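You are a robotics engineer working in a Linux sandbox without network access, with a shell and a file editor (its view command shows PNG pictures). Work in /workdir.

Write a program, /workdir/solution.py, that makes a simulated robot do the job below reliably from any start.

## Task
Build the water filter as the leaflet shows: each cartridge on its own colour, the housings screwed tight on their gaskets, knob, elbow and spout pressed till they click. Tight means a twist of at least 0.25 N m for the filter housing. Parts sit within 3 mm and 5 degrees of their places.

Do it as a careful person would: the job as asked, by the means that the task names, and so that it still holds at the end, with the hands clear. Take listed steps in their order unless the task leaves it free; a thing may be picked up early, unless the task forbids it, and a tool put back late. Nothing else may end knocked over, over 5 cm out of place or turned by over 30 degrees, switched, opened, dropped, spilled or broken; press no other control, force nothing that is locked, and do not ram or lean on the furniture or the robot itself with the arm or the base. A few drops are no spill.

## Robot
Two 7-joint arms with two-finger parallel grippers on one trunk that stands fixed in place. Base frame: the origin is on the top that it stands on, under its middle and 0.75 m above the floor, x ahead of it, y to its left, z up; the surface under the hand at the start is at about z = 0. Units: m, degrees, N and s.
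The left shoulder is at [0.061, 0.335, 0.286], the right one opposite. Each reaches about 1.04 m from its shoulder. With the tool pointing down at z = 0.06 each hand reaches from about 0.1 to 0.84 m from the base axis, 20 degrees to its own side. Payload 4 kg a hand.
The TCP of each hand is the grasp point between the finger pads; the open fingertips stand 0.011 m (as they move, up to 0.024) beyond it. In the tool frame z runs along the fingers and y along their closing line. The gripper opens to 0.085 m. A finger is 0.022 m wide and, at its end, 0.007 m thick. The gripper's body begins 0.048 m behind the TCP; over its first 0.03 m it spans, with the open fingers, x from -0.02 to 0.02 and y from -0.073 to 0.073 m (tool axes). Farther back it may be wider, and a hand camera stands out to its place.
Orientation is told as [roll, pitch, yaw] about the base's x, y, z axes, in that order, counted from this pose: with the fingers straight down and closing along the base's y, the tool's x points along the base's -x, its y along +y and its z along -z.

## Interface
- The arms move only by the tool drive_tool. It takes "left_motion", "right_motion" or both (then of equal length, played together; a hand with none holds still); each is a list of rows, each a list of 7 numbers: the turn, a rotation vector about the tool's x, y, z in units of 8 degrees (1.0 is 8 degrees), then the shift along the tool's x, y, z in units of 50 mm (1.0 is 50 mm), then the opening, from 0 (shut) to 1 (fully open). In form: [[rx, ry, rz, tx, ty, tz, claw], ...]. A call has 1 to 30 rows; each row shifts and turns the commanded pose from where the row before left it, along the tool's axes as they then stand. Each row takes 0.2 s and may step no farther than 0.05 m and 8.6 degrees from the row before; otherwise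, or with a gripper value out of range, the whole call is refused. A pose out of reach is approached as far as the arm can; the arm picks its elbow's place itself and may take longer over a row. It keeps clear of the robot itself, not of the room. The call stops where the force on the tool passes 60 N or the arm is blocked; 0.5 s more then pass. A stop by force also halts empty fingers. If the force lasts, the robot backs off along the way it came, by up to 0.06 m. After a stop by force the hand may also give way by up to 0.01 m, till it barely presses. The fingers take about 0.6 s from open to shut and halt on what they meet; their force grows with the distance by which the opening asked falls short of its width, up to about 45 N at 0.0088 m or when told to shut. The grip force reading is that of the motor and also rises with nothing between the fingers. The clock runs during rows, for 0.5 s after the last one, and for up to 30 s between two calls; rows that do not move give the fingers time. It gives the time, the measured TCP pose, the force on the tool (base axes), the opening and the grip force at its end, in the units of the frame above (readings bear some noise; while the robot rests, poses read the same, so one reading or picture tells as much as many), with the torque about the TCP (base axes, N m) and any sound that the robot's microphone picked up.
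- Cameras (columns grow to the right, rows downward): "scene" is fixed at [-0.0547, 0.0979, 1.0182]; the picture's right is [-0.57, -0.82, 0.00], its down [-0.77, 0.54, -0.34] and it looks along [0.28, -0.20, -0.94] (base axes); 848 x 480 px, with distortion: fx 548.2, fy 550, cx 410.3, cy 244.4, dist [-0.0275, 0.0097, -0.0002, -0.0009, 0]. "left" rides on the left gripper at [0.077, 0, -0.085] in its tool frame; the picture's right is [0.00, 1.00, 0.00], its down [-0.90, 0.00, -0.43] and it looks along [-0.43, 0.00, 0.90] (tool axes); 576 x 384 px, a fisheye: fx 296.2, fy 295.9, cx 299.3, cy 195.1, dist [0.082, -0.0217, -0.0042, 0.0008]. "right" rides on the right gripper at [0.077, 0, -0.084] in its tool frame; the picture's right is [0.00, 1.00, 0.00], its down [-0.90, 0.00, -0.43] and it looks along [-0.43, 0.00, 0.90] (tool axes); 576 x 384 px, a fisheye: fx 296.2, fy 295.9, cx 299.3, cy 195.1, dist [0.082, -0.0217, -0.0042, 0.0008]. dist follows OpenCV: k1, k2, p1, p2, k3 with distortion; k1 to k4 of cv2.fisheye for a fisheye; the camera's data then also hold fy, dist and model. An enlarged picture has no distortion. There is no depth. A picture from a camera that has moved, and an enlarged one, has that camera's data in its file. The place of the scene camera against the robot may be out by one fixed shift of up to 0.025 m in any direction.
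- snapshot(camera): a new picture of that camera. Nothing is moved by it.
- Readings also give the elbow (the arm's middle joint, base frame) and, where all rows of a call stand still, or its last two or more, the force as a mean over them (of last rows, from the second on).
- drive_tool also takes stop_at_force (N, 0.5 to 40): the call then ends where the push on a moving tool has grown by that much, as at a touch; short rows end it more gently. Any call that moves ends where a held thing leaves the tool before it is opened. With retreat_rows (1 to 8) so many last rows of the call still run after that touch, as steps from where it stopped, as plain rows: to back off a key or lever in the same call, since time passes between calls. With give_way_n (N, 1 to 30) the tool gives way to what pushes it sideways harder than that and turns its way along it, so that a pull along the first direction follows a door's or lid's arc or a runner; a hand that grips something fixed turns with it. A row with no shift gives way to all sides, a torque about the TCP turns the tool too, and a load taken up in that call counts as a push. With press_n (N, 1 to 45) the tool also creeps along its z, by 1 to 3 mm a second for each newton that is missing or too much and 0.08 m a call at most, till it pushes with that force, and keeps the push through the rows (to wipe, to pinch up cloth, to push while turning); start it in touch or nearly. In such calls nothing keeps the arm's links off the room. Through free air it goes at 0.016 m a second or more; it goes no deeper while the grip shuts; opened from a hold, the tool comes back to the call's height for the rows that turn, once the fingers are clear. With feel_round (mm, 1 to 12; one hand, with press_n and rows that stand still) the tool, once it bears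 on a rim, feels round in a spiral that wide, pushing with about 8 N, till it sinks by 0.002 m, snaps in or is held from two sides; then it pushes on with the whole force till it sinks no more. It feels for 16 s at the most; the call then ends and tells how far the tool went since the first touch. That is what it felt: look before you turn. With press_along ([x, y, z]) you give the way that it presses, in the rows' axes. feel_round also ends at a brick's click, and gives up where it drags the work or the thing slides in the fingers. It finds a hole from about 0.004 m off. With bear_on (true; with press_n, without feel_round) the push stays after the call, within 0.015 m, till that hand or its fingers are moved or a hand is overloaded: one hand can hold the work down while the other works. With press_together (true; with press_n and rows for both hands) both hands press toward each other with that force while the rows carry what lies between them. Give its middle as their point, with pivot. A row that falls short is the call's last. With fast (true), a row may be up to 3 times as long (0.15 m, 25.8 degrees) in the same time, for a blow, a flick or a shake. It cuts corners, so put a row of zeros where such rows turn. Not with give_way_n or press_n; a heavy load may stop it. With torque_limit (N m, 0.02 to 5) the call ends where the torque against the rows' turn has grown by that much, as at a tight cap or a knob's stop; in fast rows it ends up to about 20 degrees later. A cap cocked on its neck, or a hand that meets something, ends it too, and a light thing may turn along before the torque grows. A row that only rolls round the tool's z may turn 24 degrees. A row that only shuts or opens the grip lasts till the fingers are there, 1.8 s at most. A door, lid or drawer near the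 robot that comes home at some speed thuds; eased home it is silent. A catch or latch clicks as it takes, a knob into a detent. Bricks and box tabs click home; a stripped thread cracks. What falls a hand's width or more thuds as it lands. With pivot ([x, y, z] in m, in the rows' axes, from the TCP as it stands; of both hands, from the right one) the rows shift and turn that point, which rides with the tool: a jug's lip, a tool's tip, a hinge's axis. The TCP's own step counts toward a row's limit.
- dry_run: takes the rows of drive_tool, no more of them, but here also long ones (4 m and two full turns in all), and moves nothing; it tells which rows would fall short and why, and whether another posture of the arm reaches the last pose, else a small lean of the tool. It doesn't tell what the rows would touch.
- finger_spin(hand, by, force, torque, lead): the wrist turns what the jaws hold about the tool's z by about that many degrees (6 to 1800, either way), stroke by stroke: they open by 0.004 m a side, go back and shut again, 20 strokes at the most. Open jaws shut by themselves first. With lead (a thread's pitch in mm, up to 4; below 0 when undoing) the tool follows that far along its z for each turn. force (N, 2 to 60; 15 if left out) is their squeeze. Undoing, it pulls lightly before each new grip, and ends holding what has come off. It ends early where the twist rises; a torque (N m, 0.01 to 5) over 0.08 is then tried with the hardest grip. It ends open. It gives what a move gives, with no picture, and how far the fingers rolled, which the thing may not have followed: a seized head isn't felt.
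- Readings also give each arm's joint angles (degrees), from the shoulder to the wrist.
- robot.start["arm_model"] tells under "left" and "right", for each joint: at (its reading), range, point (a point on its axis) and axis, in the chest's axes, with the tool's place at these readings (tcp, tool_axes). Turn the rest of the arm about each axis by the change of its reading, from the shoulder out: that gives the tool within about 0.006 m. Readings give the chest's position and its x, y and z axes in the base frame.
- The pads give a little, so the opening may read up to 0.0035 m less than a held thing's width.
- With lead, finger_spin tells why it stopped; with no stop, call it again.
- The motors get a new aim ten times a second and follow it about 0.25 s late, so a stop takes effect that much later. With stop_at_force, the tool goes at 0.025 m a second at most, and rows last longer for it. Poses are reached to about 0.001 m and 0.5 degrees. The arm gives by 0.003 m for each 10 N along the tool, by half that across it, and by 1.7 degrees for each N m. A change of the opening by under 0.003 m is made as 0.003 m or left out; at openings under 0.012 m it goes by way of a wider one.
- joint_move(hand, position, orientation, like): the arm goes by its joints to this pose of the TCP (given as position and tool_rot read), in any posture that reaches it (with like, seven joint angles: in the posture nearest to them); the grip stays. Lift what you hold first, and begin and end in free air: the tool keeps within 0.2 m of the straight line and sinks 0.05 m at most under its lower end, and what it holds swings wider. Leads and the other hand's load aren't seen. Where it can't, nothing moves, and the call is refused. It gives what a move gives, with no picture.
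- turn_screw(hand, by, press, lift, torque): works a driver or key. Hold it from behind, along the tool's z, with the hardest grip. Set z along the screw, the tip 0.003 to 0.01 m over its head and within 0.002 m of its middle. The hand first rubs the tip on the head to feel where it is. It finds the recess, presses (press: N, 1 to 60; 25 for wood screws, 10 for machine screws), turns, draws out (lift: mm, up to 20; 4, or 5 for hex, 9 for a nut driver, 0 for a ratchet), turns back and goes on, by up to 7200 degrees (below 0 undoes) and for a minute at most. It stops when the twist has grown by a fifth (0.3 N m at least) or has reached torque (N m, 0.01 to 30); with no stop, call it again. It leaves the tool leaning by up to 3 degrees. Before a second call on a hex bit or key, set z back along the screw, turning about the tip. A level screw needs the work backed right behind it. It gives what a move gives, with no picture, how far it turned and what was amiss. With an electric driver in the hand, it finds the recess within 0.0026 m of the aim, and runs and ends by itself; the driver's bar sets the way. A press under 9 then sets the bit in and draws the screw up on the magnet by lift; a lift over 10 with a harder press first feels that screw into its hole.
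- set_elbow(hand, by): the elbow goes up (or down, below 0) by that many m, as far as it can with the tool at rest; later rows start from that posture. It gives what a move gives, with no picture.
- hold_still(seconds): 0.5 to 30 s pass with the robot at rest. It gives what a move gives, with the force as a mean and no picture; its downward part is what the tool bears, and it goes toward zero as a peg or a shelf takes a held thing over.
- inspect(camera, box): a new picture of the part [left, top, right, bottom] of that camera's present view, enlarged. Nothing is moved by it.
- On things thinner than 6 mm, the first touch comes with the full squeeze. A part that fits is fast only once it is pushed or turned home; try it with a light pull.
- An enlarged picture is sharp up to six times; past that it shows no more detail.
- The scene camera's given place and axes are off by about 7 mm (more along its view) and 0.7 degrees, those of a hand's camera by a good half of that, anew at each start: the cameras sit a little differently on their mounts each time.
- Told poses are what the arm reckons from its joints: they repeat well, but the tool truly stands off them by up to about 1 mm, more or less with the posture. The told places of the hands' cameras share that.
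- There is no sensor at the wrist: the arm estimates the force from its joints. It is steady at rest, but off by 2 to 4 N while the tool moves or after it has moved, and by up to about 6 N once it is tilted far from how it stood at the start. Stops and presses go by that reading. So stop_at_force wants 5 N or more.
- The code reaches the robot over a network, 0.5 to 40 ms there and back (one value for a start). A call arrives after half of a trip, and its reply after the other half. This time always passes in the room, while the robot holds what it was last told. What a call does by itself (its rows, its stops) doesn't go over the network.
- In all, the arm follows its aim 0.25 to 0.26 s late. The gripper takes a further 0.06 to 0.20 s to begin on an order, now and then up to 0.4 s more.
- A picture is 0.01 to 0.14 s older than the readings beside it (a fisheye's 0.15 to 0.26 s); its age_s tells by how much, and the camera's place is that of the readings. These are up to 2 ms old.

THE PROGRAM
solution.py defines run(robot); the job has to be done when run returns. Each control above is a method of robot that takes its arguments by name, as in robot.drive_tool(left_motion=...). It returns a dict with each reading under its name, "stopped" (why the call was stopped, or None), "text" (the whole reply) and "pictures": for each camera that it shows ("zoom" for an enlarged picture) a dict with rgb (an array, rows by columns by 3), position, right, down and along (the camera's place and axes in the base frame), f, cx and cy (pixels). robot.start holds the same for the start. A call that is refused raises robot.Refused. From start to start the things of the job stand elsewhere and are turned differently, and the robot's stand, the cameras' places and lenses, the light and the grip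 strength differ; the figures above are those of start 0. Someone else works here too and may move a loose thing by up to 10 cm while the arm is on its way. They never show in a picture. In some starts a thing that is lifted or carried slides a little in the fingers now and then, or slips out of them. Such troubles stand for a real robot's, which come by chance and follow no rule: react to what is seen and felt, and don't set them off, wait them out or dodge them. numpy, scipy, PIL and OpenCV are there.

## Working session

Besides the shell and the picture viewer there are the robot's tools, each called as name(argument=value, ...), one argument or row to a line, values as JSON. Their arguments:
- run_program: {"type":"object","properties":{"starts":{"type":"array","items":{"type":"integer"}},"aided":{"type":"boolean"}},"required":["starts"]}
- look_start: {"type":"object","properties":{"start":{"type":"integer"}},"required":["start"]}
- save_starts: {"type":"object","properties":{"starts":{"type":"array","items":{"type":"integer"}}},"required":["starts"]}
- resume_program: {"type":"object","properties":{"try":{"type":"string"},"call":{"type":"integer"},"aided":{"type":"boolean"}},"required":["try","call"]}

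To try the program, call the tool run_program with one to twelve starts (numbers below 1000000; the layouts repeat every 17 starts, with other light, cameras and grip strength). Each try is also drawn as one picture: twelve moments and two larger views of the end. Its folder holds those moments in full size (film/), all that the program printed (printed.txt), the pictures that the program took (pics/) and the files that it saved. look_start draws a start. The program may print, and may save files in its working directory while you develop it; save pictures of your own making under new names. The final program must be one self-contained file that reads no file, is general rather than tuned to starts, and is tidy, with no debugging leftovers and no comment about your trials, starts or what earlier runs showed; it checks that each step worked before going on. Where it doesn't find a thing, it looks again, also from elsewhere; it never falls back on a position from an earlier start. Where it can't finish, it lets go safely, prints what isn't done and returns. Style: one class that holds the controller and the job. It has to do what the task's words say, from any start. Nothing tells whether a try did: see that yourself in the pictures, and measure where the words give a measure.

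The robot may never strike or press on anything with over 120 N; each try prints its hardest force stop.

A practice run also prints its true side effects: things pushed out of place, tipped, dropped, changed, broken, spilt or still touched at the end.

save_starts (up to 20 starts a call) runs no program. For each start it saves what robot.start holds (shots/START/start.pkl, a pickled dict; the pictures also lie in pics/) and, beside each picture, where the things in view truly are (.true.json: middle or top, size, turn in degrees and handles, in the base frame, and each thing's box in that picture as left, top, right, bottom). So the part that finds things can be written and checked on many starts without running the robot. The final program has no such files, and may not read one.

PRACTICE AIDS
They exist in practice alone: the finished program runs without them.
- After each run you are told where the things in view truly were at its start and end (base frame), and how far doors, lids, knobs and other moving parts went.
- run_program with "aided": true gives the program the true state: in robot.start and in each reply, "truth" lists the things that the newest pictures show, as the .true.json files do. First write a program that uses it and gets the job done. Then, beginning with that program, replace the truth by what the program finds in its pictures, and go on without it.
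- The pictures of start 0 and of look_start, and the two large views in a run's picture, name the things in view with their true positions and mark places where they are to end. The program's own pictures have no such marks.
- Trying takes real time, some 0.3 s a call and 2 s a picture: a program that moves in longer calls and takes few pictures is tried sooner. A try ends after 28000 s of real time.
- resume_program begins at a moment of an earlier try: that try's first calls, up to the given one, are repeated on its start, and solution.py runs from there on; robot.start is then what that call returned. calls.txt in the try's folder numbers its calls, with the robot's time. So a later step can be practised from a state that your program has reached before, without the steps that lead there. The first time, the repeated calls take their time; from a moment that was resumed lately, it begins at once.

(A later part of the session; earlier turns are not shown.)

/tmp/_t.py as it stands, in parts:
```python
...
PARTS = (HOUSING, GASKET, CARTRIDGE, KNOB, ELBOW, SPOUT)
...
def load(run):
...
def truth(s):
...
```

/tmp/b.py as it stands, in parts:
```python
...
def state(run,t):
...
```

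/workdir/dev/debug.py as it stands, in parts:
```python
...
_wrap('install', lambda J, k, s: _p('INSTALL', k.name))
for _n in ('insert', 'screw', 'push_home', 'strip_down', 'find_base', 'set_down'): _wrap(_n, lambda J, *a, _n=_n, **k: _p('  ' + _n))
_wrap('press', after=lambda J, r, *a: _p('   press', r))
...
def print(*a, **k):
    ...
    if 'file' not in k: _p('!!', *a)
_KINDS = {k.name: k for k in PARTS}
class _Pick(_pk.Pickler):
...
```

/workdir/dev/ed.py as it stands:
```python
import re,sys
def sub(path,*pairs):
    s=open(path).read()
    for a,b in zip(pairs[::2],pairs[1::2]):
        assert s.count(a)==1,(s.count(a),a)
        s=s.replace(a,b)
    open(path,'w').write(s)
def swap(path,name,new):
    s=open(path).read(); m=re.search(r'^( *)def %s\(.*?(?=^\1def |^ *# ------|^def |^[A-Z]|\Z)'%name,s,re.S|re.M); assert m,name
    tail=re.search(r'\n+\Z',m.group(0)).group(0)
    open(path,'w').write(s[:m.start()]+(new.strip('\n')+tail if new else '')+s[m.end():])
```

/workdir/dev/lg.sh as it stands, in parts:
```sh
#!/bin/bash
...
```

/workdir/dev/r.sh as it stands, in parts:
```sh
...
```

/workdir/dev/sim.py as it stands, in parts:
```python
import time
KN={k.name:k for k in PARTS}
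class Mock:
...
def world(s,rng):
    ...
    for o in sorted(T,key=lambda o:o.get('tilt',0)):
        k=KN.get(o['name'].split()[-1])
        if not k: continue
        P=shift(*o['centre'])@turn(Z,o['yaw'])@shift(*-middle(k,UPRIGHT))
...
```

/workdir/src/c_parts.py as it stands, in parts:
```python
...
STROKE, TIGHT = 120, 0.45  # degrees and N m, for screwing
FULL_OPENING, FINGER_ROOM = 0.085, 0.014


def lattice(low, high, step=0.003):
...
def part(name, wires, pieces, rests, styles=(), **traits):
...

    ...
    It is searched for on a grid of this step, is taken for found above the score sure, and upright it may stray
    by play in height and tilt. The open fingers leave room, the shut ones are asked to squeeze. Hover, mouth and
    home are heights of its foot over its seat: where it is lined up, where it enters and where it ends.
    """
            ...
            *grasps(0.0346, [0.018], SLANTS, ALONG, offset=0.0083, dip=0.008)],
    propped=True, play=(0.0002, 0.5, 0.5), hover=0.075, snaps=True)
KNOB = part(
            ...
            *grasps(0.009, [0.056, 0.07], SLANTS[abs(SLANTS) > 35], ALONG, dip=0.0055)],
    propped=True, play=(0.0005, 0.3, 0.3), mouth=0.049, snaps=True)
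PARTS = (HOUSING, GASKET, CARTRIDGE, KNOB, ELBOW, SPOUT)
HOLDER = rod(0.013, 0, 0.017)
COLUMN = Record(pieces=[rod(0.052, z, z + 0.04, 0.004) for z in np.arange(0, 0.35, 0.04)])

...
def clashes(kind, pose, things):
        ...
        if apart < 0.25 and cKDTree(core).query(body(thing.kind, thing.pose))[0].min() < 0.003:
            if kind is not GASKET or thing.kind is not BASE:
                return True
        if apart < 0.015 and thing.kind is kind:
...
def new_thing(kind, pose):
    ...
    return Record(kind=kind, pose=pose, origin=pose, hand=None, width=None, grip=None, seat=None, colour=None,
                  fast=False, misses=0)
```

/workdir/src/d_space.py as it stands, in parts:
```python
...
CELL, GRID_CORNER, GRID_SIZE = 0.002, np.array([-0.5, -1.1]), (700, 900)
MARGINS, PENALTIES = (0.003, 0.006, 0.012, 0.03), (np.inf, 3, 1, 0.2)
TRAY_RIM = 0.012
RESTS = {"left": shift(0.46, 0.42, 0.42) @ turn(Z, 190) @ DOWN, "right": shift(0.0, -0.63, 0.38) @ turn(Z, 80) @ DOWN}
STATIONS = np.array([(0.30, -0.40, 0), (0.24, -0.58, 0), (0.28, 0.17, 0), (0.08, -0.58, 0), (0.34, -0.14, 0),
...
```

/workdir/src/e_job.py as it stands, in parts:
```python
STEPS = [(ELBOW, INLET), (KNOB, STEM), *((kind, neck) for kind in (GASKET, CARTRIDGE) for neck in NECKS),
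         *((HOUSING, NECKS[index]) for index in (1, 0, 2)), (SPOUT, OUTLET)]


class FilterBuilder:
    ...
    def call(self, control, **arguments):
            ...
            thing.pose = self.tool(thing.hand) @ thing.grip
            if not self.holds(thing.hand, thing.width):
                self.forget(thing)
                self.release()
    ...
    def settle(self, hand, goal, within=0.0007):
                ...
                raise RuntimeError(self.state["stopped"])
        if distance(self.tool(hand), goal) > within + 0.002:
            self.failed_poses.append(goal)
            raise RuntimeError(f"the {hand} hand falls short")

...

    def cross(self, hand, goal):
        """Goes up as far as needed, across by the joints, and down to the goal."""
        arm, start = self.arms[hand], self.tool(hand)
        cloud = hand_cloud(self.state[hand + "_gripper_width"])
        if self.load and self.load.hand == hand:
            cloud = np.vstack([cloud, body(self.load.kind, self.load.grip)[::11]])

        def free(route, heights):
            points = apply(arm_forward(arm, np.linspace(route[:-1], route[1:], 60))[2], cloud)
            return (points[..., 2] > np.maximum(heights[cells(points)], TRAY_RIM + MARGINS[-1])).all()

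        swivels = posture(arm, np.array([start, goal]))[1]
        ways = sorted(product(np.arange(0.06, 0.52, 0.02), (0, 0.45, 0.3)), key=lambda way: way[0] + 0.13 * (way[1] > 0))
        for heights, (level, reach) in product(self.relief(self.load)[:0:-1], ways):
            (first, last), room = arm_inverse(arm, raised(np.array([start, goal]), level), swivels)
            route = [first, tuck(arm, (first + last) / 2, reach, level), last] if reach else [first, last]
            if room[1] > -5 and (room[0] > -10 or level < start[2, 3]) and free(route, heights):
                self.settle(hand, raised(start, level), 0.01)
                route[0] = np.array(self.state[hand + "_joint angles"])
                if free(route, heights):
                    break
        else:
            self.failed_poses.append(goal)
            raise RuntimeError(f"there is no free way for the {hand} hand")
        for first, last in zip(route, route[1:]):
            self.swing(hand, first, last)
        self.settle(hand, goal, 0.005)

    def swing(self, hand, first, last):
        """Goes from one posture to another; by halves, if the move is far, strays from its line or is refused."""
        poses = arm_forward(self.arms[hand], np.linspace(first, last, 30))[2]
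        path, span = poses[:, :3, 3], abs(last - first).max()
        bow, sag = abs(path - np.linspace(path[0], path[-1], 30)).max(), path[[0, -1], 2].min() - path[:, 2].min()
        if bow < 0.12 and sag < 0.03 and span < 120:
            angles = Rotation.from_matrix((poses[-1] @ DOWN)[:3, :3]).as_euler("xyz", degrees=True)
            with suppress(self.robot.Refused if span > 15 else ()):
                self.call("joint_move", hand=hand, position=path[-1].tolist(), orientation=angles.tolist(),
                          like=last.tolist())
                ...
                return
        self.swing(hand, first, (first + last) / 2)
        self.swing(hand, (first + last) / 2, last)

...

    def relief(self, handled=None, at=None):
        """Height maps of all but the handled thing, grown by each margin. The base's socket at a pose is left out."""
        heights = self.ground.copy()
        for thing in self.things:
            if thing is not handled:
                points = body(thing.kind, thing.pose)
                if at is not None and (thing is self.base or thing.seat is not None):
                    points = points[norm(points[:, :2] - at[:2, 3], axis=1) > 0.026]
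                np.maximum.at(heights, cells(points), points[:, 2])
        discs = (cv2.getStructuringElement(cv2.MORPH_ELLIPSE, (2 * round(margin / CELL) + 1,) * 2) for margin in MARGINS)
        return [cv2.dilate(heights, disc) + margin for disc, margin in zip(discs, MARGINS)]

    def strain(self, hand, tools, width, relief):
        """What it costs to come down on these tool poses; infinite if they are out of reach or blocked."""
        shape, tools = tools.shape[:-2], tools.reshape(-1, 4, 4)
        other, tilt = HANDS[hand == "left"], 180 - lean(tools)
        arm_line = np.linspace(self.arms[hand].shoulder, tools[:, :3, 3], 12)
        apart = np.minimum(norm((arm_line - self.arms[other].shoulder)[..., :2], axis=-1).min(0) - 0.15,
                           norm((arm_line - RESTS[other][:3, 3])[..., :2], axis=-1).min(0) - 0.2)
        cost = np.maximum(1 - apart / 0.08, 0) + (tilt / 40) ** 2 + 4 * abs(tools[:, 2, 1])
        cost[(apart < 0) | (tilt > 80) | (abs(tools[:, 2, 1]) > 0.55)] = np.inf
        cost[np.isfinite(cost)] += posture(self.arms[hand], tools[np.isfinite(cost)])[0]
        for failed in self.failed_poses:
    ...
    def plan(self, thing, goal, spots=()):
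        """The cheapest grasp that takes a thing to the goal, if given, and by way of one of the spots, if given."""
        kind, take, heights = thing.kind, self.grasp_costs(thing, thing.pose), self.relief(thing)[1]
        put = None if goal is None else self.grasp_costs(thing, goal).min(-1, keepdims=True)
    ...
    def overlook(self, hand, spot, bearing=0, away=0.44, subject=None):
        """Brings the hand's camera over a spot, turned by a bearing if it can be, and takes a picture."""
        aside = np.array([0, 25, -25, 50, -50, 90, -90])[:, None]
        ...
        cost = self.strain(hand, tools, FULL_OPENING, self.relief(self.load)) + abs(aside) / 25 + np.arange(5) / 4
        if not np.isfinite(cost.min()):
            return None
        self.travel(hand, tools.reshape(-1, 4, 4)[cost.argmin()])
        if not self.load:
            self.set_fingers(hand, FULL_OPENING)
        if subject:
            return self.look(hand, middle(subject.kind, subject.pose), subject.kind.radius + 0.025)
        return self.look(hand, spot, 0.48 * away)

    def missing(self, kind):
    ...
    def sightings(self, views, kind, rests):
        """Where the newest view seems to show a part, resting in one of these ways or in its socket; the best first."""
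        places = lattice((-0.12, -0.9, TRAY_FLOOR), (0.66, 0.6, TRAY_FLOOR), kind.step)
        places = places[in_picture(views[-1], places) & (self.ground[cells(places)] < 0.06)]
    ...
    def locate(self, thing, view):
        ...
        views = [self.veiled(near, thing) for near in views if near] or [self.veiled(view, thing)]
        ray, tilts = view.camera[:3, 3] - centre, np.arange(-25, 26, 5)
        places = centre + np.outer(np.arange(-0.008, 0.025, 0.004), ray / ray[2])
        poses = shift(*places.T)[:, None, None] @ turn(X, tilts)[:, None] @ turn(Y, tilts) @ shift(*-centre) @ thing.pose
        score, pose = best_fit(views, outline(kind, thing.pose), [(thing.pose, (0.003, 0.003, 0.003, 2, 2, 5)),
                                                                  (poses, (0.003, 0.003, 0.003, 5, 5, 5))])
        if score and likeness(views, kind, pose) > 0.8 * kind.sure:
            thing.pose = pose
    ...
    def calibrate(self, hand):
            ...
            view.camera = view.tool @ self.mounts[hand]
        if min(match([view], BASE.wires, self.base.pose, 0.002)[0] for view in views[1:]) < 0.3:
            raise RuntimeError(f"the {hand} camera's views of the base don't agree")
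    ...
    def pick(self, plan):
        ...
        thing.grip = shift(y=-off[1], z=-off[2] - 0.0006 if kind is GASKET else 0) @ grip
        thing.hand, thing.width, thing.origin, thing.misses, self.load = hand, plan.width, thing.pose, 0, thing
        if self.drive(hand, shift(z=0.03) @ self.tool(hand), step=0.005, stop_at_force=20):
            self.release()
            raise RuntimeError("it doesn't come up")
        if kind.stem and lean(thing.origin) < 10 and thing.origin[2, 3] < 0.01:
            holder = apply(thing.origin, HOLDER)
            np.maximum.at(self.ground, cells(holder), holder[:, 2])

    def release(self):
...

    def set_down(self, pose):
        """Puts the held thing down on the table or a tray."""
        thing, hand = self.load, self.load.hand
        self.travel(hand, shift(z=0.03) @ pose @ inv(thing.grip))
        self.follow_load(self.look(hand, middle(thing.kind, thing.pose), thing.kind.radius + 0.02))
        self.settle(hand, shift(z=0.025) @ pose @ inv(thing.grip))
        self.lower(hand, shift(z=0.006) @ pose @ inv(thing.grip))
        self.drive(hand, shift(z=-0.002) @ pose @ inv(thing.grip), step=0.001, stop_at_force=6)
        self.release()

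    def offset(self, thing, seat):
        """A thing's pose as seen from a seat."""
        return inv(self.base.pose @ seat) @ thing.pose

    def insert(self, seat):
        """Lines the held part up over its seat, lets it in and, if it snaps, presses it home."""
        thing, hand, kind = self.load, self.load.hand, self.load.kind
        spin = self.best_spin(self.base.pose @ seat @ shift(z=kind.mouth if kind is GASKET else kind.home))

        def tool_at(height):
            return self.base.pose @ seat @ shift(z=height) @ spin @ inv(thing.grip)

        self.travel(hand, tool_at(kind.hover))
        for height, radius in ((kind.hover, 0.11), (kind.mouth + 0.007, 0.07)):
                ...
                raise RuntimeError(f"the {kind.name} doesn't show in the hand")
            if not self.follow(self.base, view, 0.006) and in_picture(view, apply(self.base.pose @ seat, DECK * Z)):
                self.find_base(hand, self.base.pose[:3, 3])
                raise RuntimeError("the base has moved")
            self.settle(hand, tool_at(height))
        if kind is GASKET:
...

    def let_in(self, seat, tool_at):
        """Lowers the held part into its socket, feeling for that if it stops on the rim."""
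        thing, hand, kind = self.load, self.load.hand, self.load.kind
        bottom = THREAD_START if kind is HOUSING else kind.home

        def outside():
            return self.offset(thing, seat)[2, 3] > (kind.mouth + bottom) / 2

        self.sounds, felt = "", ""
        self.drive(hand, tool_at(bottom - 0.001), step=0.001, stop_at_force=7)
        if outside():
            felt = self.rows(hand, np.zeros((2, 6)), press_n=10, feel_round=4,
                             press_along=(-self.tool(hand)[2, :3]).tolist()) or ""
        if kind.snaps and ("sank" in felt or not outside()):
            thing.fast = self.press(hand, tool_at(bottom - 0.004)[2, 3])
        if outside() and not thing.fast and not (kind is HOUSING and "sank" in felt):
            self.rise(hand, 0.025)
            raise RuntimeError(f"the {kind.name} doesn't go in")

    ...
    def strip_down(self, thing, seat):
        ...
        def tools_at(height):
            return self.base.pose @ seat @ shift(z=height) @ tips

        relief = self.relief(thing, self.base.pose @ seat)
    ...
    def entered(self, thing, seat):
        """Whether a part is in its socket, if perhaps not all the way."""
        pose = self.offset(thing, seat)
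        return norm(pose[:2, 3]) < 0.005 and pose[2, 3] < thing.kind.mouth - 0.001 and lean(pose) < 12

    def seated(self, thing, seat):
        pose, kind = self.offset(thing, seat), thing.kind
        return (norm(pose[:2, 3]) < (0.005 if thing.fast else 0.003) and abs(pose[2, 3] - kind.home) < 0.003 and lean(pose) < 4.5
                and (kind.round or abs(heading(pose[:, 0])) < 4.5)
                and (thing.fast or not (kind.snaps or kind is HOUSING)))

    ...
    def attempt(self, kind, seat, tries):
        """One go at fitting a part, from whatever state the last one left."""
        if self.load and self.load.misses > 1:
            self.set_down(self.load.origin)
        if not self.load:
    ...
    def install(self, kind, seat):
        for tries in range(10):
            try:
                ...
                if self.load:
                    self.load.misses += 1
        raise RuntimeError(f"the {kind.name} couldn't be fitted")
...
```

```bash
cd /workdir; cat > /tmp/a.py <<'E'
P=np.array([o['centre'] for s in range(17) for o in truth(s) if o['name'].split()[-1] in [k.name for k in PARTS]])
print(P.min(0),P.max(0)); print(P[np.argsort(P[:,0])[:12]])
print([ (s,o['name'],o['centre'],o['yaw']) for s in range(17) for o in truth(s) if 'tray' in o['name']][:12])
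E
dev/r.sh /tmp/a.py; sed -n 640,665p runs/023_start41/log.txt | cut -c1-170; dev/lg.sh 023_start41 "doesn't show on its seat" | head -30
```

```text
[ 0.014 -0.681  0.014] [0.366 0.343 0.073]
[[ 0.014 -0.427  0.028]
 [ 0.068 -0.448  0.028]
 [ 0.089 -0.644  0.028]
 [ 0.091 -0.476  0.028]
 [ 0.091 -0.544  0.028]
 [ 0.094 -0.554  0.028]
 [ 0.101 -0.543  0.028]
 [ 0.111 -0.681  0.028]
 [ 0.135 -0.449  0.028]
 [ 0.138  0.047  0.047]
 [ 0.138  0.131  0.047]
 [ 0.139  0.215  0.047]]
[(0, 'filter housing tray', [0.305, -0.355, 0.011], 180.0), (0, 'filter cartridge tray', [0.298, 0.258, 0.006], 1.0), (1, 'filter housing tray', [0.255, -0.505, 0.011], 180.0), (2, 'filter cartridge tray', [0.255, 0.105, 0.006], 0.0), (3, 'filter housing tray', [0.305, -0.455, 0.011], 180.0), (4, 'filter housing tray', [0.305, -0.505, 0.011], 180.0), (4, 'filter cartridge tray', [0.305, 0.105, 0.006], 0.0), (5, 'filter housing tray', [0.311, -0.448, 0.011], -176.0), (6, 'filter cartridge tray', [0.248, 0.11, 0.006], -4.0), (7, 'filter housing tray', [0.306, -0.451, 0.011], 179.0), (8, 'filter housing tray', [0.256, -0.5, 0.011], -179.0), (8, 'filter cartridge tray', [0.248, 0.102, 0.006], 3.0)]
1272.0       . d r 6 [354.9, -514.9, 129.8] F [0.8, 1.0, -2.2] T -0.09 w 0.0088 q [0, -52] 20 
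1272.0   insert
1273.4       . d r 3 [354.6, -514.5, 179.3] F [0.9, 1.0, -2.2] T -0.18 w 0.0088 q [0, -53] 
1276.3       . j r 0 [421.4, -265.1, 179.4] F [0.3, 2.2, -0.8] T -0.05 w 0.0088 q [0, -10] 
1277.3    load #112 0.00 False d (0.0 0.0 0.0|0.0 0.0 0.0)
1277.3 !! spout: the spout doesn't show in the hand
1277.3   insert
1278.6       . j r 0 [421.4, -265.5, 179.3] F [0.1, 2.1, -0.8] T -0.06 w 0.0088 q [0, -10] 
1279.7    load #113 0.21 True d (18.8 -2.8 6.4|1.5 13.7 -1.1)
1279.7    follow base #114 0.67 True d (0.9 -0.9 0.0|-0.0 0.0 -1.3)
1281.2       . d r 3 [424.6, -267.5, 182.5] F [-0.9, 1.2, -1.7] T -0.07 w 0.0088 q [1, -10] 
1281.2       . settled (-0.5 0.2 -0.4|0.2 -0.1 0.1)
1282.8       . d r 5 [424.7, -267.3, 158.0] F [0.4, -0.1, -0.3] T 0.1 w 0.0088 q [1, -10] 8 
1283.8    load #115 0.26 True d (-4.9 0.2 -2.1|0.1 -3.2 -0.8)
1283.8    follow base #116 0.75 True d (-0.0 0.3 -0.0|-0.0 -0.0 -0.1)
1285.0       . d r 1 [423.4, -266.4, 154.9] F [1.2, -0.6, -0.8] T -0.16 w 0.0088 q [1, -12] 
1285.0       . settled (-0.1 0.0 0.5|-0.0 -0.1 -0.3)
1289.2       . d r 27 [424.4, -266.5, 141.3] F [1.9, -0.3, 0.7] T -0.03 w 0.0088 q [1, -12] 7 row 18 (right hand): touch
1304.7       . d r 2 [421.7, -270.5, 122.7] F [0.1, 1.5, 1.9] T 0.03 w 0.0088 q [1, -11] 10 4 row 2 (right hand): it sank and bears again, or is held from two sides; the 
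1304.7    press False
1306.0       . d r 3 [421.7, -270.4, 122.7] F [0.2, 1.5, 1.7] T 0.03 w 0.0234 q [1, -11] 
1307.1       . d r 3 [421.5, -270.3, 152.5] F [1.0, 1.2, -2.7] T -0.05 w 0.0234 q [1, -12] 
1308.2    follow base #117 0.78 True d (-0.0 -0.1 -0.0|-0.0 0.0 0.0)
1308.2    forget spout [ 0.4359 -0.2716  0.0919]
1308.2 !! spout: the spout doesn't show on its seat
1310.8       . j r 0 [422.4, -270.3, 339.0] F [2.0, 0.3, -1.8] T -0.11 w 0.0234 q [-1, 0] 
1308.2 !! spout: the spout doesn't show on its seat
1405.9   found spout [ 0.071  -0.0307  0.0716] lean 3 0.32  pic 106
1438.2    forget spout [ 0.071  -0.0307  0.0716]
1438.2    locate #119 0.00 False [ 0.071  -0.0307  0.0716] lean 3 d (0.0 0.0 0.0|0.0 0.0 0.0)
1438.2   found spout [0.259  0.255  0.0117] lean 92 0.31  pic 106
1451.7    forget spout [0.259  0.255  0.0117]
1451.7    locate #120 0.00 False [0.259  0.255  0.0117] lean 92 d (0.0 0.0 0.0|0.0 0.0 0.0)
1451.7   found spout [0.2006 0.1092 0.0716] lean 2 0.29  pic 106
1458.3    forget spout [0.2006 0.1092 0.0716]
1458.3    locate #121 0.00 False [0.2006 0.1092 0.0716] lean 3 d (0.0 0.0 0.0|0.0 0.0 0.0)
1458.3   found spout [0.2493 0.2553 0.0112] lean 92 0.28  pic 106
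1466.7    forget spout [0.2493 0.2553 0.0112]
1466.7    locate #122 0.00 False [0.2493 0.2553 0.0112] lean 92 d (0.0 0.0 0.0|0.0 0.0 0.0)
1501.2   found spout [ 0.071  -0.0307  0.0716] lean 3 0.00  pic 116
1535.6    forget spout [ 0.071  -0.0307  0.0716]
1535.6    locate #123 0.00 False [ 0.071  -0.0307  0.0716] lean 3 d (0.0 0.0 0.0|0.0 0.0 0.0)
1598.2   found spout [ 0.5123 -0.76    0.0715] lean 2 0.15  pic 121
1628.7    forget spout [ 0.5123 -0.76    0.0715]
1628.7    locate #124 0.00 False [ 0.5123 -0.76    0.0715] lean 3 d (0.0 0.0 0.0|0.0 0.0 0.0)
1636.7   found spout [0.2863 0.4367 0.0716] lean 2 0.32  pic 124
1663.1    forget spout [0.2863 0.4367 0.0716]
1663.1    locate #125 0.00 False [0.2863 0.4367 0.0716] lean 3 d (0.0 0.0 0.0|0.0 0.0 0.0)
1663.1   found spout [0.2378 0.4368 0.0716] lean 3 0.29  pic 124
1670.2    forget spout [0.2378 0.4368 0.0716]
1670.2    locate #126 0.00 False [0.2378 0.4368 0.0716] lean 3 d (0.0 0.0 0.0|0.0 0.0 0.0)
1680.9   found spout [ 0.4197 -0.2403  0.0976] lean 3 0.29  pic 129
1702.5    forget spout [ 0.4197 -0.2403  0.0976]
1702.5    locate #127 0.00 False [ 0.4197 -0.2403  0.0976] lean 3 d (0.0 0.0 0.0|0.0 0.0 0.0)
1746.9   found spout [ 0.5161 -0.6934  0.0717] lean 3 0.29  pic 134
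1772.0    forget spout [ 0.5161 -0.6934  0.0717]
```

```bash
cd /workdir; cat > /tmp/e2.py <<'E'
import sys; sys.path.insert(0,'/workdir/dev')
from ed import *
A='/workdir/src/a_geom.py'; B='/workdir/src/b_wire.py'; C='/workdir/src/c_parts.py'; D='/workdir/src/d_space.py'; E='/workdir/src/e_job.py'
# ---- parts
sub(C,'''    by play in height and tilt. The open''','''    by play in height and tilt. Its crown should not hide its foot from the holding hand's camera. The open''')
swap(C,'part','''
def part(name, wires, pieces, rests, styles=(), crown=None, **traits):
    """A kind of part. Its crown, if it has one, had better not hide its foot from the camera of the hand that holds it.

    The first usual of its rests are how it is laid out; if it is propped, the first one needs a holder or rack.
    It is searched for on a grid of this step, is taken for found above the score sure, and upright it may stray
    by play in height and tilt. The open fingers leave room, the shut ones are asked to squeeze. Hover, mouth and
    home are heights of its foot over its seat: where it is lined up, where it enters and where it ends.
    """
    points = np.vstack(pieces)
    in_hand = [apply(inv(style.poses[0]), points) for style in styles]
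    styles = [style for style, held in zip(styles, in_hand) if held[abs(held[:, 0]) < 0.024, 2].min() > -0.045]
    poses, widths, drawbacks = (np.array([getattr(style, key) for style in styles], float)
                                for key in ("poses", "width", "drawback"))
    if crown is not None:
        drawbacks += [3 * (norm(np.cross(crown, eye / norm(eye)), axis=1).min() < 0.003)
                      for eye in apply(poses[:, 0], CAMERA)]
    defaults = dict(count=1, round=True, stem=[], contrasts=[], usual=1, propped=False, step=0.004,
                    play=(0.002, 0.5, 0.5), room=FINGER_ROOM, squeeze=0, hover=0.08, mouth=RIM, home=DECK, snaps=False)
    return Record(name=name, wires=wires, pieces=pieces, rests=rests, grasps=poses, widths=widths, drawbacks=drawbacks,
                  top=points[:, 2].max(), radius=norm(points - (points.min(0) + points.max(0)) / 2, axis=1).max(),
                  **{**defaults, **traits})
''')
sub(C,'''FULL_OPENING, FINGER_ROOM = 0.085, 0.014
''','''FULL_OPENING, FINGER_ROOM = 0.085, 0.014
CAMERA = (0.077, 0, -0.085)  # in the tool frame
''',
'''    propped=True, play=(0.0002, 0.5, 0.5), hover=0.075''','''    crown=rod(0.009, 0.038, 0.038), propped=True, play=(0.0002, 0.5, 0.5), hover=0.075''',
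'''    propped=True, play=(0.0005, 0.3, 0.3), mouth=0.049''','''    crown=lattice((0, 0.01, 0.095), (0, 0.055, 0.14)), propped=True, play=(0.0005, 0.3, 0.3), mouth=0.049''',
'''HOLDER = rod(0.013, 0, 0.017)
''','''HOLDER = part("holder", np.vstack([ring(0.0167, 0.011), ring(0.0167, 0.007, out=0), ring(0, 0.011, up=-1)]),
              pieces=[rod(0.011, 0, 0.017)], rests=[UPRIGHT], play=(0.0005, 0.3, 0.3))
''',
'''            if kind is not GASKET or thing.kind is not BASE:
''','''            if thing.kind is not (BASE if kind is GASKET else HOLDER):
''',
'fast=False, misses=0)','fast=False, goes=0)')
# ---- space
sub(D,'MARGINS, PENALTIES = (0.003, 0.006, 0.012, 0.03), (np.inf, 3, 1, 0.2)','MARGINS, PENALTIES = (0, 0.003, 0.006, 0.012, 0.03), (np.inf, 25, 3, 1, 0.2)',
'TRAY_RIM = 0.012\n','TRAY_RIM, MAST = 0.012, (-0.05, 0, 0)\n')
# ---- job
sub(E,'''            if not self.holds(thing.hand, thing.width):
                self.forget''','''            if not self.holds(thing.hand, thing.width) or "left the tool" in self.state["text"]:
                self.forget''')
swap(E,'cross','''
    def cross(self, hand, goal):
        """Goes up as far as needed, across by the joints, and down to the goal."""
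        arm, start, relief = self.arms[hand], self.tool(hand), self.relief(self.load)
        cloud = hand_cloud(self.state[hand + "_gripper_width"])
        if self.load and self.load.hand == hand:
            cloud = np.vstack([cloud, body(self.load.kind, self.load.grip)[::11]])

        def free(route, heights, lenient):
            """Whether the route keeps above the heights; if lenient, whether it does so as well as its ends do."""
            points = apply(arm_forward(arm, np.linspace(route[:-1], route[1:], 60))[2], cloud)
            low = (points[..., 2] < np.maximum(heights[cells(points)], TRAY_RIM + MARGINS[-1])).sum(-1)
            return low.max() <= lenient * max(low[0, 0], low[-1, -1])

        swivels = posture(arm, np.array([start, goal]))[1]
        ways = sorted(product(np.arange(0.06, 0.52, 0.02), (0, 0.45, 0.3)), key=lambda way: way[0] + 0.13 * any(way[1:]))
        choices = [(*way, heights, False) for heights in relief[:1:-1] for way in ways]
        choices += [(*way, heights, True) for heights in relief[-2:0:-1] for way in ways if way[0] > 0.27]
        self.failed_poses.append(goal)  # until it is reached
        for level, reach, *limits in choices:
            (first, last), room = arm_inverse(arm, raised(np.array([start, goal]), level), swivels)
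            route = [first, tuck(arm, (first + last) / 2, reach, level), last] if reach else [first, last]
            if room[1] > -5 and (room[0] > -10 or level < start[2, 3]) and free(route, *limits):
                if distance(self.tool(hand), raised(start, level)) > 0.003 and self.drive(hand, raised(start, level)):
                    raise RuntimeError(self.state["stopped"])
                route[0] = np.array(self.state[hand + "_joint angles"])
                if free(route, *limits):
                    break
        else:
            raise RuntimeError(f"there is no free way for the {hand} hand")
        for first, last in zip(route, route[1:]):
            self.swing(hand, first, last)
        self.settle(hand, goal, 0.005)
        self.failed_poses.pop()
''')
sub(E,'''            with suppress(self.robot.Refused if span > 15 else ()):
''','''            with suppress(self.robot.Refused):
''','''                return
        self.swing(hand, first, (first + last) / 2)''','''                return
            if span < 15:
                return self.settle(hand, poses[-1], 0.02)
        self.swing(hand, first, (first + last) / 2)''',
'''        if distance(self.tool(hand), goal) > within + 0.002:
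            self.failed_poses.append(goal)
''','''        if distance(self.tool(hand), goal) > within + 0.002:
            self.failed_poses.append(goal)
''')
swap(E,'relief','''
    def relief(self, handled=None, at=None):
        """Height maps of all but the handled thing, grown by each margin. A socket or holder at a pose is left out."""
        heights, holder = self.ground.copy(), at is not None and self.holder_at(at)
        for thing in self.things:
            if thing is not handled and thing is not holder:
                points = body(thing.kind, thing.pose)
                if at is not None and (thing is self.base or thing.seat is not None):
                    points = points[norm(points[:, :2] - at[:2, 3], axis=1) > 0.026]
                np.maximum.at(heights, cells(points), points[:, 2])
        discs = (cv2.getStructuringElement(cv2.MORPH_ELLIPSE, (2 * round(size / CELL) + 1,) * 2) for size in MARGINS)
        return [cv2.dilate(heights, disc) + margin for disc, margin in zip(discs, MARGINS)]

    def holder_at(self, pose):
        return next((thing for thing in self.loose(HOLDER) if distance(thing.pose, pose) < 0.01 and lean(pose) < 9), None)
''')
sub(E,'''        other, tilt = HANDS[hand == "left"], 180 - lean(tools)
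        arm_line = np.linspace(self.arms[hand].shoulder, tools[:, :3, 3], 12)
        apart = np.minimum(norm((arm_line - self.arms[other].shoulder)[..., :2], axis=-1).min(0) - 0.15,
                           norm((arm_line - RESTS[other][:3, 3])[..., :2], axis=-1).min(0) - 0.2)
''','''        arm, other, tilt = self.arms[hand], HANDS[hand == "left"], 180 - lean(tools)
        line = np.linspace(*np.broadcast_arrays(arm.shoulder, [tools[:, :3, 3], apply(tools, -arm.links[2] * Z)]), 12)
        apart = np.min([norm((line[:, end] - place)[..., :2], axis=-1).min(0) - gap for end, place, gap in (
            (0, self.arms[other].shoulder, 0.15), (0, RESTS[other][:3, 3], 0.2), (1, MAST, 0.09))], axis=0)
''','posture(self.arms[hand], tools[np.isfinite(cost)])','posture(arm, tools[np.isfinite(cost)])',
'self.grasp_costs(thing, thing.pose), self.relief(thing)[1]','self.grasp_costs(thing, thing.pose), self.relief(thing)[2]')
swap(E,'choose','''
    def blockers(self, plan, goal):
        """The neighbours that make a plan dear, the nearest first."""
        here, things, found = middle(plan.thing.kind, plan.thing.pose), self.things, []
        for other in sorted(self.loose(*PARTS), key=lambda other: norm(middle(other.kind, other.pose) - here))[1:]:
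            if norm(middle(other.kind, other.pose) - here) < 0.13:
                self.things = [thing for thing in things if thing is not other]
                found += [other] * bool(self.plan(plan.thing, goal).cost <= plan.cost - 5)
        self.things = things
        return found

    def choose(self, things, goal):
        """A plan for one of the things: straight to the goal, with a regrasp, or first moving a neighbour away."""
        plan = min((self.plan(thing, goal) for thing in things), key=lambda plan: plan.cost)
        if plan.cost > 8 and (plan.cost > 15 or lean(plan.thing.pose) > 45 or self.blockers(plan, goal)):
            spots = self.bare_spots()
            plan = min((self.plan(thing, goal, spots) for thing in things), key=lambda plan: plan.cost)
            spots = [spot for spot in spots if norm(spot - middle(plan.thing.kind, plan.thing.pose)) > 0.15]
            for other in self.blockers(plan, goal) if plan.cost > 8 else ():
                clearing = self.plan(other, None, spots)
                if clearing.cost < plan.cost + 2:
                    return clearing
        if np.isinf(plan.cost):
            raise RuntimeError("there is no way to bring it to its seat")
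        return plan
''')
sub(E,'''        if not np.isfinite(cost.min()):
            return None
        self.travel(hand, tools.reshape(-1, 4, 4)[cost.argmin()])
        if not self.load:
            self.set_fingers(hand, FULL_OPENING)
        if subject:
            return self.look(hand, middle(subject.kind, subject.pose), subject.kind.radius + 0.025)
        return self.look(hand, spot, 0.48 * away)
''','''        ball = (middle(subject.kind, subject.pose), subject.kind.radius + 0.025) if subject else (spot, 0.48 * away)
        with suppress(*self.troubles):
            if cost.min() < PENALTIES[1]:
                self.travel(hand, tools.reshape(-1, 4, 4)[cost.argmin()])
                if not self.load:
                    self.set_fingers(hand, FULL_OPENING)
                return self.look(hand, *ball)
        return None
''','''"""Brings the hand's camera over a spot, turned by a bearing if it can be, and takes a picture."""''','''"""A picture from over a spot, with the camera turned by a bearing if it can be; None if it can't get there."""''',
'lattice((-0.12, -0.9, TRAY_FLOOR), (0.66, 0.6, TRAY_FLOOR), kind.step)','lattice((-0.08, -0.85, TRAY_FLOOR), (0.64, 0.55, TRAY_FLOOR), kind.step)',
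'''        ray, tilts = view.camera[:3, 3] - centre, np.arange(-25, 26, 5)
        places = centre + np.outer(np.arange(-0.008, 0.025, 0.004), ray / ray[2])
        poses = shift(*places.T)[:, None, None] @ turn(X, tilts)[:, None] @ turn(Y, tilts) @ shift(*-centre) @ thing.pose
        score, pose = best_fit(views, outline(kind, thing.pose), [(thing.pose, (0.003, 0.003, 0.003, 2, 2, 5)),
                                                                  (poses, (0.003, 0.003, 0.003, 5, 5, 5))])
''','''        ray = view.camera[:3, 3] - centre
        nearer = shift(*np.outer(np.arange(-0.008, 0.025, 0.002), ray / ray[2]).T) @ thing.pose
        score, pose = best_fit(views, outline(kind, thing.pose), [(thing.pose, (0.003, 0.003, 0.003, 2, 2, 5)),
                                                                  (nearer, (0.004, 0.004, 0.003, 25, 25, 10))])
''',
'''        thing.hand, thing.width, thing.origin, thing.misses, self.load = hand, plan.width, thing.pose, 0, thing
        if self.drive(hand, shift(z=0.03) @ self.tool(hand), step=0.005, stop_at_force=20):
            self.release()
            raise RuntimeError("it doesn't come up")
        if kind.stem and lean(thing.origin) < 10 and thing.origin[2, 3] < 0.01:
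            holder = apply(thing.origin, HOLDER)
            np.maximum.at(self.ground, cells(holder), holder[:, 2])
''','''        thing.hand, thing.width, thing.origin, self.load = hand, plan.width, thing.pose, thing
        thing.goes = 0 if plan.stop is None else MAX_GOES
        if kind.stem and lean(thing.pose) < 9 and thing.pose[2, 3] < 0.01:
            self.draw_out()
        else:
            self.lift(0.03)

    def lift(self, height):
        if self.drive(self.load.hand, shift(z=height) @ self.tool(self.load.hand), step=0.005, stop_at_force=20):
            self.release()
            raise RuntimeError("it doesn't come up")

    def draw_out(self):
        """Stands the held part up in its holder and lifts it out. If the stem jams, the holder comes along."""
        thing, hand = self.load, self.load.hand
        waist = shift(*apply(thing.pose, 0.008 * Z)) @ turn(Z, heading(thing.pose[:, 0]))
        thing.origin = waist @ shift(z=-0.008)
        if not self.holder_at(thing.origin):
            self.things.append(new_thing(HOLDER, thing.origin))
        for tilt in (0, 1.5, -1.5, 0.5):
            tool = waist @ turn(X, tilt) @ shift(z=-0.008) @ inv(thing.grip)
            self.lower(hand, tool)
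            self.lift(0.045)
            if self.follow(self.holder_at(thing.origin), self.look(hand, waist[:3, 3], 0.04), 0.006):
                return
''')
swap(E,'set_down','''
    def set_down(self, pose):
        """Puts the held thing down on the table or a tray, or back into its holder."""
        thing, hand, holder = self.load, self.load.hand, self.holder_at(pose)
        self.travel(hand, shift(z=0.04) @ pose @ inv(thing.grip))
        view = self.look(hand, middle(thing.kind, thing.pose) - 0.015 * Z, thing.kind.radius + 0.035)
        self.follow_load(view)
        if holder and self.follow(holder, view):
            pose = frame(holder.pose[:3, 3], pose[:3, :3])
        self.settle(hand, shift(z=0.025) @ pose @ inv(thing.grip))
        self.drive(hand, shift(z=-0.002) @ pose @ inv(thing.grip), step=0.001, stop_at_force=6)
        if holder and thing.pose[2, 3] > pose[2, 3] + 0.008:
            self.feel(hand)
        if thing.pose[2, 3] > pose[2, 3] + 0.008:
            self.rise(hand, 0.02)
            raise RuntimeError(f"the {thing.kind.name} can't be put down there")
        self.release()

    def feel(self, hand):
        """Feels round for the hole whose rim the held part stands on, and tells whether it sank."""
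        down = -self.tool(hand)[2, :3]
        return "sank" in (self.rows(hand, np.zeros((2, 6)), press_n=10, feel_round=4, press_along=down.tolist()) or "")
''')
swap(E,'let_in','''
    def let_in(self, seat, tool_at):
        """Lowers the held part into its socket, feeling for that if it stops on the rim."""
        thing, hand, kind = self.load, self.load.hand, self.load.kind
        bottom = THREAD_START if kind is HOUSING else kind.home

        def outside():
            return self.offset(thing, seat)[2, 3] > (kind.mouth + bottom) / 2

        self.sounds = ""
        self.drive(hand, tool_at(bottom - 0.001), step=0.001, stop_at_force=7)
        sank = outside() and self.feel(hand)
        if kind.snaps and (sank or not outside()):
            thing.fast = self.press(hand, tool_at(bottom - 0.004)[2, 3])
        if outside() and not thing.fast and not (kind is HOUSING and sank):
            self.rise(hand, 0.025)
            raise RuntimeError(f"the {kind.name} doesn't go in")
''')
sub(E,'''            if not self.follow(self.base, view, 0.006) and in_picture(view, apply(self.base.pose @ seat, DECK * Z)):
                self.find_base(hand, self.base.pose[:3, 3])
                raise RuntimeError("the base has moved")
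''','''            if not self.follow(self.base, view) and not thing.goes:
                self.find_base(hand, self.base.pose[:3, 3])
                raise RuntimeError("the base didn't show where it was")
''',
'''            return self.base.pose @ seat @ shift(z=height) @ tips
''','''            return shift(*0.004 * thing.pose[:2, 2]) @ self.base.pose @ seat @ shift(z=height) @ tips
''',
'''        pose = self.offset(thing, seat)
        return norm(pose[:2, 3]) < 0.005 and pose[2, 3] < thing.kind.mouth - 0.001 and lean(pose) < 12
''','''        pose, kind = self.offset(thing, seat), thing.kind
        return norm(pose[:2, 3]) < 0.005 and pose[2, 3] < kind.mouth - 0.001 and lean(pose) < 12 + 18 * (kind is GASKET)
''',
'''        return (norm(pose[:2, 3]) < (0.005 if thing.fast else 0.003) and abs(pose[2, 3] - kind.home) < 0.003 and lean(pose) < 4.5
                and (kind.round or abs(heading(pose[:, 0])) < 4.5)
''','''        return (norm(pose[:2, 3]) < (0.005 if thing.fast else 0.003) and abs(pose[2, 3] - kind.home) < 0.003
                and lean(pose) < 4.5 and (kind.round or abs(heading(pose[:, 0])) < 4.5)
''',
'''        if self.load and self.load.misses > 1:
''','''        if self.load and self.load.goes >= MAX_GOES:
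''','''        for tries in range(10):''','''        for tries in range(16):''','self.load.misses += 1','self.load.goes += 1',
'''(SPOUT, OUTLET)]
''','''(SPOUT, OUTLET)]
MAX_GOES = 3  # after so many with one grip, the part is put back and taken afresh
''')
E
python3 /tmp/e2.py; cat > /tmp/a.py <<'E'
for k in (ELBOW,SPOUT):
    eyes=apply(k.grasps[:,0],CAMERA)
    print(k.name); print([(int(w*1e3),int(np.degrees(np.arctan2(e[1],e[2]))),int(np.degrees(np.arctan2(e[0],e[2]))),float(d)) for w,e,d in zip(k.widths,eyes,k.drawbacks)][::3])
E
dev/r.sh /tmp/a.py
```

```text
elbow
[(18, -75, 0, 0.0), (18, 73, 0, 0.0), (18, -67, 0, 0.0), (18, 65, 0, 0.0), (18, -59, 0, 0.0), (18, 57, 0, 0.0), (18, -52, 0, 0.0), (18, 49, 0, 0.0), (18, -44, 0, 0.0), (18, 42, 0, 0.0), (18, -37, 0, 0.0), (18, 35, 0, 0.0), (18, -30, 0, 0.0), (18, 27, 0, 0.0), (18, -22, 0, 0.0), (18, 20, 0, 0.0), (18, -15, 0, 3.0), (18, 12, 0, 3.0), (18, -8, 0, 3.0), (18, 5, 0, 3.0), (18, 0, 0, 3.0), (18, -1, 0, 3.0), (18, 6, 0, 3.0), (18, -8, 0, 3.0), (18, 13, 0, 3.0), (34, 14, 76, 0.0), (34, 10, -70, 0.0), (34, 9, 67, 0.0), (34, 7, -62, 0.0), (34, 6, 60, 0.0), (34, 5, -55, 0.0), (34, 5, 52, 0.0), (34, 4, -47, 0.0), (34, 4, 45, 0.0), (34, 4, -40, 0.0), (34, 4, 37, 0.0), (34, 3, -33, 0.0), (34, 3, 30, 0.0), (34, 3, -25, 0.0), (34, 3, 23, 0.0), (34, 3, -18, 0.0), (34, 3, 15, 3.0), (34, 3, -10, 3.0), (34, 3, 8, 3.0), (34, 2, -3, 3.0), (34, 2, 1, 3.0), (34, 2, 3, 3.0), (34, 2, -5, 3.0), (34, 3, 10, 3.0), (34, 3, -12, 3.0), (18, -170, -180, 3.5), (18, 163, 180, 3.5), (18, -149, -180, 0.5), (18, 142, 180, 0.5), (18, -128, -180, 0.5), (18, 121, 179, 0.5), (18, -107, -179, 0.5), (18, 100, 179, 0.5), (18, -88, 0, 0.5), (18, 82, 0, 0.5), (18, -72, 0, 0.5), (18, 66, 0, 0.5), (18, -56, 0, 0.5), (18, 51, 0, 0.5), (18, -3, 0, 3.5),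 (18, -1, 0, 3.5), (18, 10, 0, 3.5), (18, -15, 0, 3.5), (18, 24, 0, 0.5), (18, -29, 0, 0.5), (18, 38, 0, 0.5), (18, -43, 0, 0.5), (18, 55, 0, 0.5), (18, -61, 0, 0.5), (18, 72, 0, 0.5), (18, -79, 0, 0.5), (18, 91, 179, 0.5), (18, -97, -179, 0.5), (34, 175, -171, 3.5), (34, 175, 164, 3.5), (34, 174, -150, 0.5), (34, 174, 143, 0.5), (34, 173, -129, 0.5), (34, 171, 122, 0.5), (34, 167, -108, 0.5), (34, 160, 101, 0.5), (34, 78, -89, 0.5), (34, 29, 83, 0.5), (34, 11, -72, 0.5), (34, 8, 67, 0.5), (34, 6, -57, 0.5), (34, 5, 52, 0.5), (34, 3, -4, 3.5), (34, 3, 0, 3.5), (34, 3, 10, 3.5), (34, 3, -14, 3.5), (34, 3, 24, 0.5), (34, 3, -28, 0.5), (34, 4, 38, 0.5), (34, 4, -43, 0.5), (34, 5, 54, 0.5), (34, 6, -60, 0.5), (34, 11, 72, 0.5), (34, 17, -78, 0.5), (34, 113, 91, 0.5), (34, 155, -98, 0.5)]
spout
[(9, -51, 0, 0.0), (9, -46, 0, 0.0), (9, -40, 0, 0.0), (9, -34, 0, 0.0), (9, -29, 0, 0.0), (9, -23, 0, 0.0), (9, 24, 0, 3.0), (9, 20, 0, 3.0), (9, 14, 0, 3.0), (9, 9, 0, 3.0), (9, 3, 0, 3.0), (9, -1, 0, 0.0), (9, 180, -175, 0.5), (9, -180, 164, 0.5), (9, 180, -144, 0.5), (9, -180, 134, 0.5), (9, 180, -117, 0.5), (9, -180, 109, 0.5), (9, 180, -95, 0.5), (9, 0, 89, 0.5), (9, 0, -77, 0.5), (9, 0, 72, 0.5), (9, 0, -63, 0.5), (9, 0, 59, 0.5), (9, 0, -50, 0.5), (9, 0, -1, 0.5), (9, 0, 9, 0.5), (9, 0, -13, 0.5), (9, 0, 20, 0.5), (9, 0, -24, 0.5), (9, 0, 31, 0.5), (9, 0, -35, 0.5), (9, 0, 45, 0.5), (9, 0, -49, 0.5), (9, 0, 59, 0.5), (9, 0, -65, 0.5), (9, 0, 75, 0.5), (9, 0, -81, 0.5), (9, 180, -161, 0.5), (9, -180, 148, 0.5), (9, 180, -126, 0.5), (9, -180, 117, 0.5), (9, 180, -101, 0.5), (9, -179, 94, 0.5), (9, 0, -82, 0.5), (9, 0, 76, 0.5), (9, 0, -67, 0.5), (9, 0, 63, 0.5), (9, 0, -55, 0.5), (9, 0, 51, 0.5), (9, 0, 1, 0.5), (9, 0, -5, 0.5), (9, 0, 12, 0.5), (9, 0, -15, 0.5), (9, 0, 22, 0.5),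 (9, 0, -26, 0.5), (9, 0, 33, 0.5), (9, 0, -37, 0.5), (9, 0, 46, 0.5), (9, 0, -50, 0.5), (9, 0, 60, 0.5), (9, 0, -65, 0.5), (9, 0, 75, 0.5)]
```

```bash
cd /workdir; cat > /tmp/e3.py <<'E'
import sys; sys.path.insert(0,'/workdir/dev')
from ed import *
A='/workdir/src/a_geom.py'; B='/workdir/src/b_wire.py'; C='/workdir/src/c_parts.py'; D='/workdir/src/d_space.py'; E='/workdir/src/e_job.py'
sub(C,'''            if thing.kind is not (BASE if kind is GASKET else HOLDER):
''','''            if thing.kind is not HOLDER and not (kind is GASKET and thing.kind.name == "base"):
''','COLUMN = Record(pieces','COLUMN = Record(name="column", pieces')
sub(E,'''            raise RuntimeError(f"the {thing.kind.name} can't be put down there")
        self.release()
''','''            raise RuntimeError(f"the {thing.kind.name} can't be put down there")
        self.release()
        if holder:
            thing.pose = pose @ thing.kind.rests[0]
''','''if min(match([view], BASE.wires, self.base.pose, 0.002)[0] for view in views[1:]) < 0.3:''',
'''if min((match([view], BASE.wires, self.base.pose, 0.002)[0] for view in views[1:]), default=0) < 0.3:''',
'def blockers(self, plan, goal):','def blockers(self, plan, goal, spots=()):','bool(self.plan(plan.thing, goal).cost','bool(self.plan(plan.thing, goal, spots).cost',
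'''            spots = [spot for spot in spots if norm(spot - middle(plan.thing.kind, plan.thing.pose)) > 0.15]
            for other in self.blockers(plan, goal) if plan.cost > 8 else ():
                clearing = self.plan(other, None, spots)
''','''            far = [spot for spot in spots if norm(spot - middle(plan.thing.kind, plan.thing.pose)) > 0.15]
            for other in self.blockers(plan, goal, spots) if plan.cost > 8 else ():
                clearing = self.plan(other, None, far)
''')
sub('/workdir/dev/debug.py','_KINDS = {k.name: k for k in PARTS}','_KINDS = {k.name: k for k in (*PARTS, HOLDER)}',
"for _n in ('insert',","for _n in ('draw_out', 'insert',")
sub('/workdir/dev/sim.py','KN={k.name:k for k in PARTS}','KN={k.name:k for k in (*PARTS,HOLDER)}',"k=KN.get(o['name'].split()[-1])\n        if not k: continue","k=KN.get(o['name'].split()[-1])\n        if not k or k is HOLDER: continue")
E
python3 /tmp/e3.py; cat dev/sim.py dev/rt.py > /tmp/rt2.py; cat src/[a-e]_*.py dev/tools.py /tmp/rt2.py > /tmp/_rt.py; (OMP_NUM_THREADS=1 python3 /tmp/_rt.py 1 0 1 2 3 4 5 6 7 8 > /tmp/o1 2>&1 & OMP_NUM_THREADS=1 python3 /tmp/_rt.py 1 9 10 11 12 13 14 15 16 > /tmp/o2 2>&1; wait); cat /tmp/o1 /tmp/o2
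```

```text
0 1 BARE [ho r 10.2 44>55 top 0.20 1s]
1 1 [ho r 5.2 41>48 top 0.28 0s] [ho r 7.2 17>72 top 0.24 0s] [sp r 5.9 33>33 top 0.20 0s]
2 1 [ho r 4.9 42>48 top 0.30 0s] BARE [ho r 8.5 26>72 top 0.24 0s] [sp r 4.7 9>8 top 0.22 0s]
3 1 BARE !!there is no way to bring it to its seat
4 1 [ho r 4.9 42>48 top 0.26 0s] [ho r 4.5 42>48 top 0.28 0s]
5 1 [ho r 4.0 42>48 top 0.26 0s]
6 1 [ho r 4.9 49>40 top 0.29 0s] BARE [ho r 38.3 56>39 top 0.26 1s]
7 1 [ho r 4.5 50>39 top 0.26 0s]
8 1 [ho r 4.8 42>48 top 0.26 0s] [ho r 5.0 49>39 top 0.47 0s] [sp r 6.2 0>0 top 0.18 0s]
9 1 BARE [ho r 9.5 49>48 top 0.40 0s]
10 1 [ho r 4.4 42>48 top 0.30 0s] [ho r 5.9 25>63 top 0.24 0s]
11 1 [el r 6.9 15>15 top 0.14 0s] [ho r 6.2 58>31 top 0.28 0s] BARE [ho r 9.2 52>39 top 0.30 0s]
12 1 [el r 4.1 0>0 top 0.14 0s] [ho r 5.8 49>40 top 0.26 0s] BARE !!there is no way to bring it to its seat
13 1 [ho r 4.9 25>63 top 0.24 0s]
14 1 BARE [el r 10.7 42>42 top 0.31 2s] [ho r 5.5 34>55 top 0.26 0s] BARE [ho r 38.5 9>79 top 0.24 1s]
15 1 [ho r 4.6 42>48 top 0.24 0s] [ho r 4.7 42>48 top 0.30 0s]
16 1 [ho r 8.0 32>64 top 0.24 0s] BARE [ho r 8.7 50>39 top 0.41 0s]
```

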